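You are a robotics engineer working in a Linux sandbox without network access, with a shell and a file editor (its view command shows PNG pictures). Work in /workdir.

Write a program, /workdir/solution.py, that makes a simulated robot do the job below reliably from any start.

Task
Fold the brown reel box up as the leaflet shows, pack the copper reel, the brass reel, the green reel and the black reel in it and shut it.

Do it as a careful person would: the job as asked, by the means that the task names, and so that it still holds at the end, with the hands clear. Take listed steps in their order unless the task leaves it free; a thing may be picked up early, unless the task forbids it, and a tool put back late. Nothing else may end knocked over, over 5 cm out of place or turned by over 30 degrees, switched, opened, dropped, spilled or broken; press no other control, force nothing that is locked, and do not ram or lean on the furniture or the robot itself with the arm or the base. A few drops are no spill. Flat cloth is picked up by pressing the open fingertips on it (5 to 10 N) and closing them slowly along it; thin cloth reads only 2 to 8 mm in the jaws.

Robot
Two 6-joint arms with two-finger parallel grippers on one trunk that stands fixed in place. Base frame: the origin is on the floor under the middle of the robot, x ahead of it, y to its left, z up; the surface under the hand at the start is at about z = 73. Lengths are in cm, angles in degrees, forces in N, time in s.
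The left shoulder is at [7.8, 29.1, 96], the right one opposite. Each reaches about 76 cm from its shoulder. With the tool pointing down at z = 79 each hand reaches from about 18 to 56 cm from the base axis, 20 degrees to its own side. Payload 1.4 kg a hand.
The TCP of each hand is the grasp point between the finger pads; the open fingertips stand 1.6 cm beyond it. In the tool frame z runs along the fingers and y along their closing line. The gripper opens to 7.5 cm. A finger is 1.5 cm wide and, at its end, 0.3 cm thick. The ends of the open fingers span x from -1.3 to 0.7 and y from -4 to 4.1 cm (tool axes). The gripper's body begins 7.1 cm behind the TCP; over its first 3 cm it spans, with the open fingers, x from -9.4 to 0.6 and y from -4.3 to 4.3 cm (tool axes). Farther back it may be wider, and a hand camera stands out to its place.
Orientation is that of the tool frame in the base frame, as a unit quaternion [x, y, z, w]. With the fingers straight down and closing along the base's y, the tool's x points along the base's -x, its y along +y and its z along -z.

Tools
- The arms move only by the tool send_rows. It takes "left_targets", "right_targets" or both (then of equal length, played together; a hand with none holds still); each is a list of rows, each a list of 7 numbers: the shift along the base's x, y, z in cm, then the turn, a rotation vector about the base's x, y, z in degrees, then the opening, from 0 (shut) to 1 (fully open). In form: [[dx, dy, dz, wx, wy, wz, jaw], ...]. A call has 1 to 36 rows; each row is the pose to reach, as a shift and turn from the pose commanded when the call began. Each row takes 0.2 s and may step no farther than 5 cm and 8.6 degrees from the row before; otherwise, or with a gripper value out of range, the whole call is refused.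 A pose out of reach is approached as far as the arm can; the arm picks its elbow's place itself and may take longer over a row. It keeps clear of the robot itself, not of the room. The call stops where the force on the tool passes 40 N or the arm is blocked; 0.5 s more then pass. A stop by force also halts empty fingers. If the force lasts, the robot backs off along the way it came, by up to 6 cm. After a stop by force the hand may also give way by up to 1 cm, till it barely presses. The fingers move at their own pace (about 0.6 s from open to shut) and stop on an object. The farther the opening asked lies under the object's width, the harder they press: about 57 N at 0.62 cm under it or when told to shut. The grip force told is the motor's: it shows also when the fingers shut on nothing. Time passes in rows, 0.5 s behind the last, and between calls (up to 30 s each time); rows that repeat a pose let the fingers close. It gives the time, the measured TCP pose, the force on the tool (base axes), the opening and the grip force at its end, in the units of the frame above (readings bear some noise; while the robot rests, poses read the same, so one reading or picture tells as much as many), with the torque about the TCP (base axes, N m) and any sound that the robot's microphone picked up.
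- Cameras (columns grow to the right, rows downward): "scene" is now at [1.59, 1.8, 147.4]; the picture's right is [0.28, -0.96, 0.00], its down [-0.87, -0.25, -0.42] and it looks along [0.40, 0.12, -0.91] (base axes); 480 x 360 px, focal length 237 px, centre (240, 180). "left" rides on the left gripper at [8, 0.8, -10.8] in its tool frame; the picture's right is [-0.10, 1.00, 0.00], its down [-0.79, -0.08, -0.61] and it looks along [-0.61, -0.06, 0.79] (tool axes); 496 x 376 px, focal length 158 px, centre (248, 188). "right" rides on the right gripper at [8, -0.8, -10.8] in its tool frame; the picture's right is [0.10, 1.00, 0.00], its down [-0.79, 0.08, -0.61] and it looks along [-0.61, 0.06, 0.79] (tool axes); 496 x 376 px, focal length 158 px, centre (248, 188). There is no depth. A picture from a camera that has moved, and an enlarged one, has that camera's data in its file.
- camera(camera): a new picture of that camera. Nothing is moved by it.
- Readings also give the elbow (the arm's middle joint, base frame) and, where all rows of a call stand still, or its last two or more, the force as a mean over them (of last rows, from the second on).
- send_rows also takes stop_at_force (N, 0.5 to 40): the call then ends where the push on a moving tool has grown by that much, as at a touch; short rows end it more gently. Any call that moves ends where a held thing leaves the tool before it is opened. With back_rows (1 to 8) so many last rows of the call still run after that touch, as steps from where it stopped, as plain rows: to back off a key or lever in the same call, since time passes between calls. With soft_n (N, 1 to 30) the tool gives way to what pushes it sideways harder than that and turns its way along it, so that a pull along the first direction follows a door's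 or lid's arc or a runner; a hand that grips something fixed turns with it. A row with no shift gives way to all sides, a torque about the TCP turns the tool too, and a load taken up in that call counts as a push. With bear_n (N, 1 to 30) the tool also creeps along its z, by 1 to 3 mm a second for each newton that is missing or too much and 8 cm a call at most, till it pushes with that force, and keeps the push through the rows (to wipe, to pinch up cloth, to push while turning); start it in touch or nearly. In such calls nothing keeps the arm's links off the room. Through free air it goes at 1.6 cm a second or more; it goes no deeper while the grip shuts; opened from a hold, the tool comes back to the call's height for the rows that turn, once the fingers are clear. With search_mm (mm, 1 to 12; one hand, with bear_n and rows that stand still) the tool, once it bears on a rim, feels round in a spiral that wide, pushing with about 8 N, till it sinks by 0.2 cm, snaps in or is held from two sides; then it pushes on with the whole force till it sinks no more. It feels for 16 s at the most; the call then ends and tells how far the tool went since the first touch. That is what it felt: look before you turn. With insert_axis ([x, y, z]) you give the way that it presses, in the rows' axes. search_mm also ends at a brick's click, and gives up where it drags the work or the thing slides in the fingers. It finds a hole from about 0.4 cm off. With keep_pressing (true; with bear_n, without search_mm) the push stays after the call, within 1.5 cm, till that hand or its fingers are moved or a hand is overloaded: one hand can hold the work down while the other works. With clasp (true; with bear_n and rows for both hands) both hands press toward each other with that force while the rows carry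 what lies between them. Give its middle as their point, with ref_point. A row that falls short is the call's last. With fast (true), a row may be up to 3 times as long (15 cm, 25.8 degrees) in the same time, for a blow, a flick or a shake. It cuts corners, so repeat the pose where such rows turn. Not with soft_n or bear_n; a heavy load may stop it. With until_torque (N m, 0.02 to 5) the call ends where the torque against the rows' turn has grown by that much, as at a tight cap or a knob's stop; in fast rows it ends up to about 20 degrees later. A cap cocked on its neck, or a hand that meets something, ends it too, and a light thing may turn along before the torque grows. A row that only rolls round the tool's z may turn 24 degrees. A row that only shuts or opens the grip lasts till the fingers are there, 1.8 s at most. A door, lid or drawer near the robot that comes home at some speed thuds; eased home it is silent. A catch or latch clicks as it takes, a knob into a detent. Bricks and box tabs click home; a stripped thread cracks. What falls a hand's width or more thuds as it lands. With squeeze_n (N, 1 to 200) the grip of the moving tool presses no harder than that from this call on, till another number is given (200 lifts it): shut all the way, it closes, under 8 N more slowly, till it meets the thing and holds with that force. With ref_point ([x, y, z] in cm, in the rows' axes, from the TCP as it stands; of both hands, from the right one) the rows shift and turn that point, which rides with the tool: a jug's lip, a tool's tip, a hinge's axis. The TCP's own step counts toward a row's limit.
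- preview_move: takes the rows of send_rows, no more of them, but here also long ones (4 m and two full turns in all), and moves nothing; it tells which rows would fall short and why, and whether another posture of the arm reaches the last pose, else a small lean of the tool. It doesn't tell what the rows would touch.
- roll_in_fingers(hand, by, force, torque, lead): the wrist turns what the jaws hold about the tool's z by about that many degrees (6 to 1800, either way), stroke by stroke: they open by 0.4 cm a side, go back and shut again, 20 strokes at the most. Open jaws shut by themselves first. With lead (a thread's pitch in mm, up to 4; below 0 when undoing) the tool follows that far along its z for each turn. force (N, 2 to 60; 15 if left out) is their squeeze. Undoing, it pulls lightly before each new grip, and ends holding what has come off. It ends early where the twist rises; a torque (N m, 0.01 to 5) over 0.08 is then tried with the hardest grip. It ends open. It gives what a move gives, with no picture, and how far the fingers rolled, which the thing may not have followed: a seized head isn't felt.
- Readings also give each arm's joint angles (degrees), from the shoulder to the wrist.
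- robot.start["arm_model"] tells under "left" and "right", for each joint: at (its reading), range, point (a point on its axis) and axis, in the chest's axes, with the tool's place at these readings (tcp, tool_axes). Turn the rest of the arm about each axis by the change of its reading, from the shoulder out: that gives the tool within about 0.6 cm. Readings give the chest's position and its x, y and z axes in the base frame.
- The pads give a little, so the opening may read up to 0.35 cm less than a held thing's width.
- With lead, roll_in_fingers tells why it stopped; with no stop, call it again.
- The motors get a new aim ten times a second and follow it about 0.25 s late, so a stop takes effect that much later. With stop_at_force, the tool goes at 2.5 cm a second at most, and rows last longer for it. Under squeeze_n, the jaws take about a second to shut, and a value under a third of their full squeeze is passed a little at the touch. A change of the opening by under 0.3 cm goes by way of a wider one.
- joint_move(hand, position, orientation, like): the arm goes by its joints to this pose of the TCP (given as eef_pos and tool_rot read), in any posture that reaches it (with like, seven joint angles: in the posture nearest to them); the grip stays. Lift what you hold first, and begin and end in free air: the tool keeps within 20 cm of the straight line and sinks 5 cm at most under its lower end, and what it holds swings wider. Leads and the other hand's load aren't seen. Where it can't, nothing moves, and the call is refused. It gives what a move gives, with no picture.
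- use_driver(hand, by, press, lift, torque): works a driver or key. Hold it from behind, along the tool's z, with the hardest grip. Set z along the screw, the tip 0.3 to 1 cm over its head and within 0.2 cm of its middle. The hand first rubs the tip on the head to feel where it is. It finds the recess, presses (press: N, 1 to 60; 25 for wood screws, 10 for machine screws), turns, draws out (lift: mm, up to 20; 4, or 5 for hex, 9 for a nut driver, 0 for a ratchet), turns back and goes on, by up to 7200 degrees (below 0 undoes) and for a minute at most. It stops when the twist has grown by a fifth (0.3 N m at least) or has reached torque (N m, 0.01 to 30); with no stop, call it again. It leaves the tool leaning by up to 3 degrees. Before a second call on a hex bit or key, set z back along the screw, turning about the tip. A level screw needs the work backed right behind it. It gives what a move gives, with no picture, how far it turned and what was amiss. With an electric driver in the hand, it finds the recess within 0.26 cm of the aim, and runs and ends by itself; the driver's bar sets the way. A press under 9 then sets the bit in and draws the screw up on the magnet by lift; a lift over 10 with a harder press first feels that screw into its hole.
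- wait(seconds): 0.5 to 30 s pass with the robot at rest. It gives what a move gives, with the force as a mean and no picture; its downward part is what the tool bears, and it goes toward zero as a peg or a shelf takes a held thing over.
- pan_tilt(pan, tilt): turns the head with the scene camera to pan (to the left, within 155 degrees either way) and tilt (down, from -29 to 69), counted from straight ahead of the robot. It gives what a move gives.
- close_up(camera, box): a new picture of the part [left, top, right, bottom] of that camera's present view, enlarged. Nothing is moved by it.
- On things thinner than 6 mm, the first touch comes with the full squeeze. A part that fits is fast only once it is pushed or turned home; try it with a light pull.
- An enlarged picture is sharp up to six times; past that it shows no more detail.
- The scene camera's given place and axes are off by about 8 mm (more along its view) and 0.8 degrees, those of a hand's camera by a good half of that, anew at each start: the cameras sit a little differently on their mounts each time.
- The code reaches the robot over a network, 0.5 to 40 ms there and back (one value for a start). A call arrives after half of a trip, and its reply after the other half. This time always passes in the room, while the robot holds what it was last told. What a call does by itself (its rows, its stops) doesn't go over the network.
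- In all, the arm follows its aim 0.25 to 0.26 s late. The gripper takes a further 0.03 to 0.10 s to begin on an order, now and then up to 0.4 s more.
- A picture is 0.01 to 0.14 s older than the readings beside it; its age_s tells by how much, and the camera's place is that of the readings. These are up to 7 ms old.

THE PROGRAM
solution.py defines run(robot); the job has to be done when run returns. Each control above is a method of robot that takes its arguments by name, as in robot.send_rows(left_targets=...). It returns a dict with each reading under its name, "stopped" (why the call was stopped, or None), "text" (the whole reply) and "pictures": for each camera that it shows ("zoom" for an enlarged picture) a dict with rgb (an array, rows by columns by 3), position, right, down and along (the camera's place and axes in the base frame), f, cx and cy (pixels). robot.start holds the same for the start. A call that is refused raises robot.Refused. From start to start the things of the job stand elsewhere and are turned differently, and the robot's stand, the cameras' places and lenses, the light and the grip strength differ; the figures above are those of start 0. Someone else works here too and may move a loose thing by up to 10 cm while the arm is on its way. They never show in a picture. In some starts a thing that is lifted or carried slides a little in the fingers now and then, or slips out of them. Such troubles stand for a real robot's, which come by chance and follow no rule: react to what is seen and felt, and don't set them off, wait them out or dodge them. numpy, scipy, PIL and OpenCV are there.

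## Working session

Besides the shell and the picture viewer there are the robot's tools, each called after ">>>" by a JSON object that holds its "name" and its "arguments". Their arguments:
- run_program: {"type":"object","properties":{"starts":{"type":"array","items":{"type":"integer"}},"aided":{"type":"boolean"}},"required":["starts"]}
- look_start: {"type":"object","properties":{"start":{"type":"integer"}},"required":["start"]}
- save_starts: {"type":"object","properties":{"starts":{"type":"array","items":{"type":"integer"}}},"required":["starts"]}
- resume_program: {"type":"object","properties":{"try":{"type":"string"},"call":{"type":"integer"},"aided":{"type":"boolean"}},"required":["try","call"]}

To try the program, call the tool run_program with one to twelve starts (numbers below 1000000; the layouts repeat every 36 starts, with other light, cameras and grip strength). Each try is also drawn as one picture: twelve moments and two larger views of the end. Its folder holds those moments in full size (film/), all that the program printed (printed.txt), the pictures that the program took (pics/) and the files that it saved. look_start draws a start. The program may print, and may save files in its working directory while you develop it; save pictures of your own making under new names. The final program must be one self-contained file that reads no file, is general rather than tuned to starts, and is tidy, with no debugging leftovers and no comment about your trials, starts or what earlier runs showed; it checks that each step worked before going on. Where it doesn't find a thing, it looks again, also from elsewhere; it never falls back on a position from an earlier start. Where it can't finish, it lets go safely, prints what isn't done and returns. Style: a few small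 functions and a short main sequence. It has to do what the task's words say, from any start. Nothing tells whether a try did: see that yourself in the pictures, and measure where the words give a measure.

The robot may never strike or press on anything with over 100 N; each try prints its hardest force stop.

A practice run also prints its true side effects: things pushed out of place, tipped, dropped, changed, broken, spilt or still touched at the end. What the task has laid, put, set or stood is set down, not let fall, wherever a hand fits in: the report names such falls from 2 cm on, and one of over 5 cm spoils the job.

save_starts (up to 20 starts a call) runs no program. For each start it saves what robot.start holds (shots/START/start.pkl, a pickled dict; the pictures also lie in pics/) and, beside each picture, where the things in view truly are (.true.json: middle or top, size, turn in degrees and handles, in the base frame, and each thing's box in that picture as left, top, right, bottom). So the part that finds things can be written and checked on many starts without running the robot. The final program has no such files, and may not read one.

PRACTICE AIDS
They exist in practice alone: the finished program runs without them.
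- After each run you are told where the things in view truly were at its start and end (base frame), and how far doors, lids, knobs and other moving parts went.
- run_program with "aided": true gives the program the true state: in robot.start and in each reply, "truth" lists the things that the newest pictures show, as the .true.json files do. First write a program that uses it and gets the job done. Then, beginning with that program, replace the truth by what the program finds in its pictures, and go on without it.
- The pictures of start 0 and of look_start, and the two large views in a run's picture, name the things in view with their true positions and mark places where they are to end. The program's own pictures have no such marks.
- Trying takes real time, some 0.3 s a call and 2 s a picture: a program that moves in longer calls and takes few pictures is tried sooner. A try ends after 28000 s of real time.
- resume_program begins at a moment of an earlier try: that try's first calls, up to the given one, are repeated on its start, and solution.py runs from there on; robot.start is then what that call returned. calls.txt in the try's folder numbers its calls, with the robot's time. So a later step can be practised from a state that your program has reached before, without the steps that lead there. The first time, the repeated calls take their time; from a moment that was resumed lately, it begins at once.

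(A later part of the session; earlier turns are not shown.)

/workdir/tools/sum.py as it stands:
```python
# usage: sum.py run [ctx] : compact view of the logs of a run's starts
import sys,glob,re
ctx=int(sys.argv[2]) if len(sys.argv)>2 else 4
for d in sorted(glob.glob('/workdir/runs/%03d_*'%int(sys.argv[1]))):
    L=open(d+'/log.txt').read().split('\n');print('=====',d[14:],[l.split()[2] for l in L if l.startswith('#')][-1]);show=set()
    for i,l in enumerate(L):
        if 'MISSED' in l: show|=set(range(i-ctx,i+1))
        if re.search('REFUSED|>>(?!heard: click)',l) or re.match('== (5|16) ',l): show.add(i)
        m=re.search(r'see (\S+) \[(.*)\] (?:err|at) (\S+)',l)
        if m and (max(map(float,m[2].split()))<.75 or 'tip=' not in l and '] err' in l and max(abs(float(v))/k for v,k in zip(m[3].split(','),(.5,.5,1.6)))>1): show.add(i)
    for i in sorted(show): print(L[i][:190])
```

>>> {"name": "run_program", "arguments": {"starts": [39,43,44,46,47,49], "aided": true}}

```text
start 39: the program ran to its end; ended at 486 s after 250 calls; force stops 0; side effects: none; picture: runs/065_start39/film.png
truly, at the start (base frame, cm): brown reel box middle [31.1, -3.9, 73.1], turned -94.0 degrees; copper reel middle [40.0, -21.5, 74.0], turned -14.0 degrees; brown reel box inside top [31.3, -3.9, 73.3], turned -94.0 degrees; brass reel middle [38.0, 17.5, 74.0], turned 109.0 degrees; green reel middle [30.8, -31.6, 74.0], turned 67.0 degrees; black reel middle [52.1, 18.5, 74.0], turned -72.0 degrees; brown reel box left side middle [32.0, 7.8, 73.1], turned to 0.0 degrees (shut 90.0, open 0.0); brown reel box left back ear middle [41.1, 7.2, 73.1], turned to 0.0 degrees (shut 90.0, open 0.0); brown reel box left front ear middle [22.7, 8.4, 73.1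], turned to -0.0 degrees (shut 90.0, open 0.0); brown reel box back wall middle [40.3, -4.5, 73.1], turned to -0.0 degrees (shut 90.0, open 0.0); brown reel box right side middle [30.3, -15.6, 73.1], turned to 0.0 degrees (shut 90.0, open 0.0); brown reel box front wall middle [21.9, -3.2, 73.1], turned to -0.0 degrees (shut 90.0, open 0.0); brown reel box right back ear middle [39.5, -16.2, 73.1], turned to 0.0 degrees (shut 90.0, open 0.0); brown reel box wall top middle [19.1, -3.0, 73.1], turned to -0.0 degrees (shut 90.0, open 0.0); brown reel box left lid wing middle [50.1, 5.4, 73.1], turned to 0.0 degrees (shut 90.0, open 0.0); brown reel box right front ear middle [21.1, -14.9, 73.1], turned to -0.0 degrees (shut 90.0, open 0.0)
truly, at the end (base frame, cm): brown reel box middle [36.1, -2.0, 73.1], turned 8.0 degrees; black reel middle [34.4, -4.4, 74.3], turned 25.0 degrees; wire guide middle [28.5, -62.5, 74.8], turned -90.0 degrees; wire guide middle [28.5, -68.0, 74.8], turned -90.0 degrees; slide block middle [43.0, -38.5, 73.8], turned 0.0 degrees; clamp bar middle [21.5, -67.0, 73.6], turned 0.0 degrees; axle pin middle [29.4, -74.5, 76.3], turned -90.0 degrees; axle pin middle [33.2, -74.5, 76.3], turned -90.0 degrees; axle pin middle [37.0, -74.5, 76.3], turned -90.0 degrees; pin rack middle [37.0, -74.5, 74.3], turned -90.0 degrees; axle pin middle [40.8, -74.5, 76.3], turned -90.0 degrees; steel thumb nut middle [21.5, -75.5, 73.7], turned -90.0 degrees; axle pin middle [44.6, -74.5, 76.3], turned -90.0 degrees; grooved roller middle [28.0, -82.5, 73.7], turned -90.0 degrees; grooved roller middle [36.6, -82.5, 73.7], turned -90.0 degrees; leaflet middle [65.9, -65.0, 86.3], turned -90.0 degrees
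truly, parts that move: brown reel box left side turns from 90 (shut) to 0 (open) degrees: 0 at the start, 0 to 146.1 on the way, 89.5 at the end; brown reel box left back ear turns from 90 (shut) to 0 (open) degrees: 0 at the start, -27.2 to 152.6 on the way, 89.4 at the end; brown reel box left front ear turns from 90 (shut) to 0 (open) degrees: -0 at the start, -27.2 to 142 on the way, 89.6 at the end; brown reel box back wall turns from 90 (shut) to 0 (open) degrees: -0 at the start, -4.9 to 90.5 on the way, 87.4 at the end; brown reel box right side turns from 90 (shut) to 0 (open) degrees: 0 at the start, 0 to 147.5 on the way, 89.2 at the end; brown reel box front wall turns from 90 (shut) to 0 (open) degrees: -0 at the start, -0 to 90.3 on the way, 89.6 at the end; brown reel box right back ear turns from 90 (shut) to 0 (open) degrees: 0 at the start, -30.6 to 152.3 on the way, 89.4 at the end; brown reel box wall top turns from 90 (shut) to 0 (open) degrees: -0 at the start, -0 to 82.7 on the way, 78.3 at the end
True []

start 43: the program ran to its end; ended at 497 s after 259 calls; force stops 1, the hardest at 40 N; side effects: none; picture: runs/065_start43/film.png
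truly, at the start (base frame, cm): brown reel box middle [40.2, 7.2, 73.1], turned -76.0 degrees; copper reel middle [34.0, -17.1, 74.0], turned 7.0 degrees; brown reel box inside top [40.3, 7.3, 73.3], turned -76.0 degrees; brass reel middle [40.9, 24.7, 74.0], turned -98.0 degrees; green reel middle [48.8, -22.4, 74.0], turned -128.0 degrees; black reel middle [28.9, 24.5, 74.0], turned -35.0 degrees; brown reel box left front ear middle [28.3, 16.3, 73.1], turned to -0.0 degrees (shut 90.0, open 0.0); brown reel box left side middle [37.2, 18.6, 73.1], turned to 0.0 degrees (shut 90.0, open 0.0); brown reel box front wall middle [31.2, 4.9, 73.1], turned to -0.0 degrees (shut 90.0, open 0.0); brown reel box wall top middle [28.4, 4.2, 73.1], turned to -0.0 degrees (shut 90.0, open 0.0); brown reel box inner wall middle [25.7, 3.5, 73.1], turned to -0.0 degrees (shut 90.0, open 0.0); brown reel box right front ear middle [34.1, -6.4, 73.1], turned to -0.0 degrees (shut 90.0, open 0.0); brown reel box left back ear middle [46.1, 20.9, 73.1], turned to 0.0 degrees (shut 90.0, open 0.0); brown reel box back wall middle [49.1, 9.5, 73.1], turned to -0.0 degrees (shut 90.0, open 0.0); brown reel box right side middle [43.1, -4.1, 73.1], turned to 0.0 degrees (shut 90.0, open 0.0); brown reel box left lid wing middle [55.2, 22.0, 73.1], turned to 0.0 degrees (shut 90.0, open 0.0)
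truly, at the end (base frame, cm): brass reel middle [30.9, 0.8, 74.3], turned 0.0 degrees; green reel middle [37.3, 1.7, 74.3], turned -29.0 degrees; black reel middle [33.6, -4.0, 74.3], turned 108.0 degrees; wire guide middle [38.5, -57.5, 74.8], turned -90.0 degrees; clamp bar middle [31.5, -62.0, 73.6], turned 0.0 degrees; wire guide middle [38.5, -63.0, 74.8], turned -90.0 degrees; axle pin middle [39.4, -69.5, 76.3], turned -90.0 degrees; steel thumb nut middle [31.5, -70.5, 73.7], turned -90.0 degrees; axle pin middle [43.2, -69.5, 76.3], turned -90.0 degrees; axle pin middle [47.0, -69.5, 76.3], turned -90.0 degrees; pin rack middle [47.0, -69.5, 74.3], turned -90.0 degrees; grooved roller middle [38.0, -77.5, 73.7], turned -90.0 degrees; slide block middle [53.0, -33.5, 73.8], turned 0.0 degrees; grooved roller middle [46.6, -77.5, 73.7], turned -90.0 degrees; grooved roller middle [42.3, -84.1, 73.7], turned -90.0 degrees; grooved roller middle [55.2, -77.5, 73.7], turned -90.0 degrees
truly, parts that move: brown reel box left front ear turns from 90 (shut) to 0 (open) degrees: -0 at the start, -20.7 to 141.1 on the way, 89.6 at the end; brown reel box left side turns from 90 (shut) to 0 (open) degrees: 0 at the start, -0.1 to 143.8 on the way, 88.8 at the end; brown reel box front wall turns from 90 (shut) to 0 (open) degrees: -0 at the start, -0 to 90.4 on the way, 89.6 at the end; brown reel box wall top turns from 90 (shut) to 0 (open) degrees: -0 at the start, -0 to 80.5 on the way, 77.7 at the end; brown reel box inner wall turns from 90 (shut) to 0 (open) degrees: -0 at the start, -0 to 110.3 on the way, 102 at the end; brown reel box right front ear turns from 90 (shut) to 0 (open) degrees: -0 at the start, -31.3 to 142.6 on the way, 89.6 at the end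; brown reel box left back ear turns from 90 (shut) to 0 (open) degrees: 0 at the start, -20.7 to 148.7 on the way, 89.7 at the end; brown reel box back wall turns from 90 (shut) to 0 (open) degrees: -0 at the start, -4.6 to 90.5 on the way, 87.7 at the end
True ['2:stopped in row 11 (right han']

start 44: the program ran to its end; ended at 492 s after 254 calls; force stops 0; side effects: none; picture: runs/065_start44/film.png
truly, at the start (base frame, cm): brown reel box middle [42.1, -5.1, 73.1], turned -81.0 degrees; copper reel middle [46.7, -31.4, 74.0], turned -85.0 degrees; brown reel box inside top [42.2, -5.1, 73.3], turned -81.0 degrees; brass reel middle [56.0, 19.5, 74.0], turned -29.0 degrees; green reel middle [67.8, -24.9, 74.0], turned 1.0 degrees; black reel middle [37.0, 13.5, 74.0], turned -6.0 degrees; wire guide middle [38.5, -67.5, 74.8], turned -90.0 degrees; clamp bar middle [31.5, -72.0, 73.6], turned 0.0 degrees; wire guide middle [38.5, -73.0, 74.8], turned -90.0 degrees; slide block middle [53.0, -43.5, 73.8], turned 0.0 degrees; brown reel box right front ear middle [34.7, -18.1, 73.1], turned to -0.0 degrees (shut 90.0, open 0.0); steel thumb nut middle [31.5, -80.5, 73.7], turned -90.0 degrees; axle pin middle [39.4, -79.5, 76.3], turned -90.0 degrees; axle pin middle [43.2, -79.5, 76.3], turned -90.0 degrees; axle pin middle [47.0, -79.5, 76.3], turned -90.0 degrees; brown reel box right side middle [43.9, -16.7, 73.1], turned to 0.0 degrees (shut 90.0, open 0.0)
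truly, at the end (base frame, cm): brown reel box middle [35.8, -2.6, 73.1], turned 8.0 degrees; copper reel middle [40.5, -4.1, 74.3], turned 12.0 degrees; brown reel box inside top [35.8, -2.5, 73.3], turned 8.0 degrees; brass reel middle [31.0, -0.3, 74.3], turned 67.0 degrees; green reel middle [37.5, 0.5, 74.3], turned 99.0 degrees; black reel middle [33.7, -5.2, 74.3], turned 90.0 degrees; wire guide middle [38.5, -67.5, 74.8], turned -90.0 degrees; clamp bar middle [31.5, -72.0, 73.6], turned 0.0 degrees; wire guide middle [38.5, -73.0, 74.8], turned -90.0 degrees; slide block middle [53.0, -43.5, 73.8], turned 0.0 degrees; axle pin middle [39.4, -79.5, 76.3], turned -90.0 degrees; steel thumb nut middle [31.5, -80.5, 73.7], turned -90.0 degrees; axle pin middle [43.2, -79.5, 76.3], turned -90.0 degrees; axle pin middle [47.0, -79.5, 76.3], turned -90.0 degrees; pin rack middle [47.0, -79.5, 74.3], turned -90.0 degrees; axle pin middle [50.8, -79.5, 76.3], turned -90.0 degrees
truly, parts that move: brown reel box right front ear turns from 90 (shut) to 0 (open) degrees: -0 at the start, -29.9 to 143.2 on the way, 89.6 at the end; brown reel box right side turns from 90 (shut) to 0 (open) degrees: 0 at the start, 0 to 147.3 on the way, 89.6 at the end; brown reel box left front ear turns from 90 (shut) to 0 (open) degrees: -0 at the start, -18.4 to 140.5 on the way, 89.6 at the end; brown reel box left side turns from 90 (shut) to 0 (open) degrees: 0 at the start, -0.1 to 142.9 on the way, 89.8 at the end; brown reel box wall top turns from 90 (shut) to 0 (open) degrees: -0 at the start, -0 to 81.1 on the way, 77.8 at the end; brown reel box front wall turns from 90 (shut) to 0 (open) degrees: -0 at the start, -0 to 90.3 on the way, 89.6 at the end; brown reel box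 inner wall turns from 90 (shut) to 0 (open) degrees: -0 at the start, -0 to 110.7 on the way, 101.2 at the end; brown reel box left back ear turns from 90 (shut) to 0 (open) degrees: 0 at the start, -18.3 to 152.8 on the way, 89.4 at the end
True []

start 46: the program ran to its end; ended at 477 s after 242 calls; force stops 0; side effects: none; picture: runs/065_start46/film.png
truly, at the start (base frame, cm): brown reel box middle [40.7, -12.3, 73.1], turned -82.0 degrees; copper reel middle [36.6, -30.2, 74.0], turned 90.0 degrees; brown reel box inside top [40.9, -12.3, 73.3], turned -82.0 degrees; brass reel middle [33.7, 13.3, 74.0], turned 60.0 degrees; green reel middle [60.0, -33.3, 74.0], turned -90.0 degrees; black reel middle [59.3, 14.8, 74.0], turned -158.0 degrees; brown reel box right front ear middle [33.1, -25.1, 73.1], turned to -0.0 degrees (shut 90.0, open 0.0); brown reel box front wall middle [31.6, -13.5, 73.1], turned to -0.0 degrees (shut 90.0, open 0.0); brown reel box left front ear middle [29.9, -1.9, 73.1], turned to -0.0 degrees (shut 90.0, open 0.0); brown reel box wall top middle [28.7, -13.9, 73.1], turned to -0.0 degrees (shut 90.0, open 0.0); brown reel box right side middle [42.3, -23.9, 73.1], turned to 0.0 degrees (shut 90.0, open 0.0); brown reel box inner wall middle [25.9, -14.3, 73.1], turned to -0.0 degrees (shut 90.0, open 0.0); brown reel box left side middle [39.1, -0.7, 73.1], turned to 0.0 degrees (shut 90.0, open 0.0); brown reel box right back ear middle [51.4, -22.6, 73.1], turned to 0.0 degrees (shut 90.0, open 0.0); brown reel box back wall middle [49.8, -11.0, 73.1], turned to -0.0 degrees (shut 90.0, open 0.0); brown reel box left back ear middle [48.2, 0.6, 73.1], turned to 0.0 degrees (shut 90.0, open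 0.0)
truly, at the end (base frame, cm): brown reel box middle [36.2, -2.5, 73.1], turned 8.0 degrees; black reel middle [34.5, -4.7, 74.3], turned -60.0 degrees; wire guide middle [38.5, -67.5, 74.8], turned -90.0 degrees; clamp bar middle [31.5, -72.0, 73.6], turned 0.0 degrees; wire guide middle [38.5, -73.0, 74.8], turned -90.0 degrees; slide block middle [53.0, -43.5, 73.8], turned 0.0 degrees; axle pin middle [39.4, -79.5, 76.3], turned -90.0 degrees; steel thumb nut middle [31.5, -80.5, 73.7], turned -90.0 degrees; axle pin middle [43.2, -79.5, 76.3], turned -90.0 degrees; axle pin middle [47.0, -79.5, 76.3], turned -90.0 degrees; pin rack middle [47.0, -79.5, 74.3], turned -90.0 degrees; axle pin middle [50.8, -79.5, 76.3], turned -90.0 degrees; axle pin middle [54.6, -79.5, 76.3], turned -90.0 degrees; grooved roller middle [38.0, -87.5, 73.7], turned -90.0 degrees; brown reel box wall top middle [37.2, -8.8, 78.3], turned to 78.8 degrees (shut 90.0, open 0.0); brown reel box front wall middle [37.2, -9.1, 75.7], turned to 89.5 degrees (shut 90.0, open 0.0)
truly, parts that move: brown reel box right front ear turns from 90 (shut) to 0 (open) degrees: -0 at the start, -28.4 to 138.5 on the way, 89.6 at the end; brown reel box front wall turns from 90 (shut) to 0 (open) degrees: -0 at the start, -0 to 90.4 on the way, 89.5 at the end; brown reel box left front ear turns from 90 (shut) to 0 (open) degrees: -0 at the start, -13.5 to 141.7 on the way, 89.6 at the end; brown reel box wall top turns from 90 (shut) to 0 (open) degrees: -0 at the start, -0 to 81.9 on the way, 78.8 at the end; brown reel box right side turns from 90 (shut) to 0 (open) degrees: 0 at the start, 0 to 147 on the way, 89.7 at the end; brown reel box inner wall turns from 90 (shut) to 0 (open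) degrees: -0 at the start, -0 to 110.9 on the way, 100.2 at the end; brown reel box left side turns from 90 (shut) to 0 (open) degrees: 0 at the start, -0.1 to 141.1 on the way, 88.7 at the end; brown reel box right back ear turns from 90 (shut) to 0 (open) degrees: 0 at the start, -28.3 to 151.8 on the way, 89.5 at the end
True []

start 47: the program ran to its end; ended at 460 s after 237 calls; force stops 0; side effects: none; picture: runs/065_start47/film.png
truly, at the start (base frame, cm): brown reel box middle [38.4, -0.5, 73.1], turned -93.0 degrees; copper reel middle [26.1, -39.8, 74.0], turned -164.0 degrees; brown reel box inside top [38.6, -0.5, 73.3], turned -93.0 degrees; brass reel middle [27.3, 18.8, 74.0], turned -94.0 degrees; green reel middle [46.5, -28.7, 74.0], turned -96.0 degrees; black reel middle [35.6, 18.5, 74.0], turned 61.0 degrees; brown reel box left front ear middle [29.8, 11.6, 73.1], turned to -0.0 degrees (shut 90.0, open 0.0); brown reel box left side middle [39.1, 11.2, 73.1], turned to 0.0 degrees (shut 90.0, open 0.0); brown reel box front wall middle [29.2, 0.0, 73.1], turned to -0.0 degrees (shut 90.0, open 0.0); brown reel box wall top middle [26.3, 0.1, 73.1], turned to -0.0 degrees (shut 90.0, open 0.0); brown reel box inner wall middle [23.5, 0.3, 73.1], turned to -0.0 degrees (shut 90.0, open 0.0); brown reel box right side middle [37.8, -12.2, 73.1], turned to 0.0 degrees (shut 90.0, open 0.0); brown reel box right front ear middle [28.6, -11.7, 73.1], turned to -0.0 degrees (shut 90.0, open 0.0); brown reel box left back ear middle [48.2, 10.7, 73.1], turned to 0.0 degrees (shut 90.0, open 0.0); brown reel box back wall middle [47.7, -1.0, 73.1], turned to -0.0 degrees (shut 90.0, open 0.0); brown reel box right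 back ear middle [47.0, -12.7, 73.1], turned to 0.0 degrees (shut 90.0, open 0.0)
truly, at the end (base frame, cm): brown reel box middle [36.0, -2.0, 73.1], turned 7.0 degrees; copper reel middle [40.8, -4.2, 74.3], turned -128.0 degrees; brown reel box inside top [36.0, -1.8, 73.3], turned 7.0 degrees; brass reel middle [31.1, 0.2, 74.3], turned 63.0 degrees; green reel middle [37.8, 1.2, 74.3], turned 1.0 degrees; black reel middle [33.9, -4.5, 74.3], turned 159.0 degrees; wire guide middle [33.5, -67.5, 74.8], turned -90.0 degrees; slide block middle [48.0, -43.5, 73.8], turned 0.0 degrees; clamp bar middle [26.5, -72.0, 73.6], turned 0.0 degrees; wire guide middle [33.5, -73.0, 74.8], turned -90.0 degrees; axle pin middle [34.4, -79.5, 76.3], turned -90.0 degrees; axle pin middle [38.2, -79.5, 76.3], turned -90.0 degrees; steel thumb nut middle [26.5, -80.5, 73.7], turned -90.0 degrees; axle pin middle [42.0, -79.5, 76.3], turned -90.0 degrees; pin rack middle [42.0, -79.5, 74.3], turned -90.0 degrees; axle pin middle [45.8, -79.5, 76.3], turned -90.0 degrees
truly, parts that move: brown reel box left front ear turns from 90 (shut) to 0 (open) degrees: -0 at the start, -20.5 to 143 on the way, 89.6 at the end; brown reel box left side turns from 90 (shut) to 0 (open) degrees: 0 at the start, 0 to 143.7 on the way, 88.7 at the end; brown reel box front wall turns from 90 (shut) to 0 (open) degrees: -0 at the start, -0 to 90.3 on the way, 89.6 at the end; brown reel box wall top turns from 90 (shut) to 0 (open) degrees: -0 at the start, -0 to 81.8 on the way, 78 at the end; brown reel box inner wall turns from 90 (shut) to 0 (open) degrees: -0 at the start, -0 to 110.1 on the way, 101 at the end; brown reel box right side turns from 90 (shut) to 0 (open) degrees: 0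 at the start, 0 to 145.1 on the way, 88.8 at the end; brown reel box right front ear turns from 90 (shut) to 0 (open) degrees: -0 at the start, -24.4 to 142.6 on the way, 89.6 at the end; brown reel box left back ear turns from 90 (shut) to 0 (open) degrees: 0 at the start, -20.4 to 152.4 on the way, 89.5 at the end
True []

start 49: the program ran to its end; ended at 355 s after 189 calls; force stops 0; side effects: none; picture: runs/065_start49/film.png
truly, at the start (base frame, cm): brown reel box middle [34.9, -4.5, 73.1], turned -83.0 degrees; copper reel middle [31.3, -38.3, 74.0], turned -14.0 degrees; brown reel box inside top [35.1, -4.5, 73.3], turned -83.0 degrees; brass reel middle [32.4, 15.5, 74.0], turned -79.0 degrees; green reel middle [46.7, -29.7, 74.0], turned 2.0 degrees; black reel middle [43.8, 14.9, 74.0], turned 82.0 degrees; brown reel box left side middle [33.4, 7.1, 73.1], turned to 0.0 degrees (shut 90.0, open 0.0); brown reel box left front ear middle [24.3, 6.0, 73.1], turned to -0.0 degrees (shut 90.0, open 0.0); brown reel box left back ear middle [42.5, 8.3, 73.1], turned to 0.0 degrees (shut 90.0, open 0.0); brown reel box right side middle [36.4, -16.1, 73.1], turned to 0.0 degrees (shut 90.0, open 0.0); brown reel box right front ear middle [27.2, -17.3, 73.1], turned to -0.0 degrees (shut 90.0, open 0.0); brown reel box front wall middle [25.8, -5.7, 73.1], turned to -0.0 degrees (shut 90.0, open 0.0); brown reel box back wall middle [44.1, -3.3, 73.1], turned to -0.0 degrees (shut 90.0, open 0.0); brown reel box right back ear middle [45.5, -15.0, 73.1], turned to 0.0 degrees (shut 90.0, open 0.0); brown reel box wall top middle [22.9, -6.0, 73.1], turned to -0.0 degrees (shut 90.0, open 0.0); brown reel box left lid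 wing middle [51.7, 8.3, 73.1], turned to 0.0 degrees (shut 90.0, open 0.0)
truly, at the end (base frame, cm): brown reel box middle [36.0, -3.2, 73.1], turned -90.0 degrees; copper reel middle [31.3, -38.3, 74.0], turned -14.0 degrees; brown reel box inside top [36.2, -3.2, 73.3], turned -90.0 degrees; brass reel middle [32.4, 15.5, 74.0], turned -79.0 degrees; green reel middle [46.7, -29.7, 74.0], turned 2.0 degrees; black reel middle [50.1, 20.0, 74.0], turned 81.0 degrees; brown reel box right side middle [36.0, -12.4, 75.7], turned to 88.8 degrees (shut 90.0, open 0.0); slide block middle [43.0, -43.5, 73.8], turned 0.0 degrees; brown reel box right lid wing middle [49.8, -11.6, 82.4], turned to 97.2 degrees (shut 90.0, open 0.0); brown reel box right back ear middle [42.4, -9.5, 75.8], turned to 88.8 degrees (shut 90.0, open 0.0); brown reel box wall top middle [29.6, -3.2, 78.3], turned to 78.8 degrees (shut 90.0, open 0.0); brown reel box left side middle [35.9, 6.0, 75.7], turned to 90.4 degrees (shut 90.0, open 0.0); brown reel box inner wall middle [30.0, -3.2, 75.9], turned to 100.2 degrees (shut 90.0, open 0.0); brown reel box front wall middle [29.3, -3.2, 75.7], turned to 89.6 degrees (shut 90.0, open 0.0); brown reel box left lid wing middle [49.7, 5.5, 82.4], turned to 93.6 degrees (shut 90.0, open 0.0); brown reel box left back ear middle [42.3, 3.1, 75.7], turned to 88.7 degrees (shut 90.0, open 0.0)
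truly, parts that move: brown reel box left side turns from 90 (shut) to 0 (open) degrees: 0 at the start, 0 to 137.4 on the way, 90.4 at the end; brown reel box left front ear turns from 90 (shut) to 0 (open) degrees: -0 at the start, -5.8 to 139.8 on the way, 89.6 at the end; brown reel box left back ear turns from 90 (shut) to 0 (open) degrees: 0 at the start, -5.7 to 152.4 on the way, 88.7 at the end; brown reel box right side turns from 90 (shut) to 0 (open) degrees: 0 at the start, 0 to 138.9 on the way, 88.8 at the end; brown reel box right front ear turns from 90 (shut) to 0 (open) degrees: -0 at the start, -8.8 to 138.2 on the way, 89.6 at the end; brown reel box front wall turns from 90 (shut) to 0 (open) degrees: -0 at the start, -0 to 90.3 on the way, 89.6 at the end; brown reel box back wall turns from 90 (shut) to 0 (open) degrees: -0 at the start, -3.3 to 45.1 on the way, 41.1 at the end; brown reel box right back ear turns from 90 (shut) to 0 (open) degrees: 0 at the start, -8.7 to 152.5 on the way, 88.8 at the end
False ['11:the reel is not in the jaws', '11:the reel is not in the jaws', '11:the reel is not in the jaws']
```

```bash
cd /workdir; python3 tools/sum.py 65 3 | cut -c1-200; grep -ho "[LR]W=[0-9]*/[0-9]*" runs/065*/log.txt | tr '\n' ' '
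```

```text
===== 065_start39 t=486
== 5 (call 116) LS=81 LF=78 LB=89 RS=83 RF=77 RB=89 BW=-1 LID=0
   see hold_front [0.73] err 0.1,-0.1,0.3 BW=16/17
   see lock_front [0.73] err 0.0,-0.1,0.3 BW=16/17
   see shut_lid [0.81] err 0.0,0.8,-0.8 BW=32/41
== 16 (call 250) LS=90 LF=90 LB=89 RS=89 RF=90 RB=89 BW=87 LID=91 FW=90 WT=78 IW=101 LW=89 FL=89 RW=98
===== 065_start43 t=497
#70 start_side t=111 |l F2 w7.51 |r F7 w7.38 
#71 start_side t=113 |r F20 w5.96/13 
#72 start_side t=116 RS=10 |r e-0.3,-0.5,0.3 F2 w5.32 >>stopped in row 11 (right hand): the force on the tool passed its limit at 40 N  
!!! MISSED fold the right side up stopped in row 11 (right hand): the force on the tool passed its limit at 40 N (the readings are from after the stop); the commanded pose is now the measure
== 5 (call 125) LS=80 LF=77 LB=86 RS=85 RF=78 RB=89 BW=-0 LID=0
== 16 (call 259) LS=89 LF=90 LB=90 RS=90 RF=90 RB=90 BW=88 LID=94 FW=90 WT=78 IW=102 LW=92 FL=84 RW=96
===== 065_start44 t=492
== 5 (call 108) LS=80 LF=76 LB=89 RS=84 RF=78 RB=86 BW=-0 LID=0 FW=1
== 16 (call 254) LS=90 LF=90 LB=89 RS=90 RF=90 RB=89 BW=87 LID=91 FW=90 WT=78 IW=101 LW=90 FL=89 RW=98
===== 065_start46 t=476
== 5 (call 108) LS=80 LF=77 LB=89 RS=84 RF=76 RB=88 FW=1 BW=-0 LID=0
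== 16 (call 242) LS=89 LF=90 LB=90 RS=90 RF=90 RB=90 FW=90 BW=88 LID=92 WT=79 IW=100 LW=91 FL=88 RW=96
===== 065_start47 t=460
== 5 (call 103) LS=82 LF=78 LB=89 RS=83 RF=78 RB=89 BW=-0 LID=0
== 16 (call 237) LS=89 LF=90 LB=90 RS=89 RF=90 RB=90 BW=89 LID=94 FW=90 WT=78 IW=101 LW=98 FL=86 RW=96
===== 065_start49 t=355
== 5 (call 95) LS=77 LF=76 LB=89 RS=80 RF=75 RB=89 BW=-0 LID=0
   see hold_front [0.73] err 0.1,-0.1,0.7 BW=17/18
   see pack_reel [0.86] err 0.0,0.0,0.3 BW=42/41 FL=59/51
#160 pick_reel t=320 |r F2 w7.20 
#162 pick_reel t=322 |r e-0.3,0.2,-0.6 F1 w7.20 >>right hand out of reach, : row 2 (row 2: the arm would meet the robot's body; short by 0.9 cm and 1.0 degrees) !!ik r [-19, 16, 148, -2, 84,
!!! MISSED pack the copper reel the reel is not in the jaws
   see pack_reel [0.87] err 0.0,0.0,0.3 BW=42/41 FL=59/51
#171 pick_reel t=333 |r F2 w7.13 
#173 pick_reel t=334 |r e-0.3,0.1,-0.6 F2 w7.13 >>right hand out of reach, : row 2 (row 2: the arm would meet the robot's body; short by 0.9 cm and 1.0 degrees) !!ik r [-19, 16, 148, -2, 84,
!!! MISSED pack the copper reel the reel is not in the jaws
   see pack_reel [0.87] err 0.0,0.0,0.3 BW=42/41 FL=59/51
#182 pick_reel t=346 |r F2 w7.16 
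#184 pick_reel t=347 |r e-0.3,0.1,-0.5 F1 w7.16 >>right hand out of reach, : row 1 (row 1: the arm would meet the robot's body; short by 0.4 cm and 0.0 degrees) !!ik r [-19, 16, 148, -2, 84,
!!! MISSED pack the copper reel the reel is not in the jaws
LW=89/158 RW=100/172 LW=93/163 RW=94/169 LW=90/159 RW=99/172 LW=91/162 RW=98/171 LW=97/172 RW=96/170 LW=92/166 RW=99/172 
```

```bash
cd /workdir; ls; wc -l src/*.py
```

```text
dev
exp
loc
mc.py
pics
runs
shots
sim.py
solution.py
src
start0
tools
  375 src/10_core.py
   49 src/20_blank.py
  271 src/30_eyes.py
  157 src/40_place.py
  333 src/50_fold.py
   36 src/60_main.py
 1221 total
```

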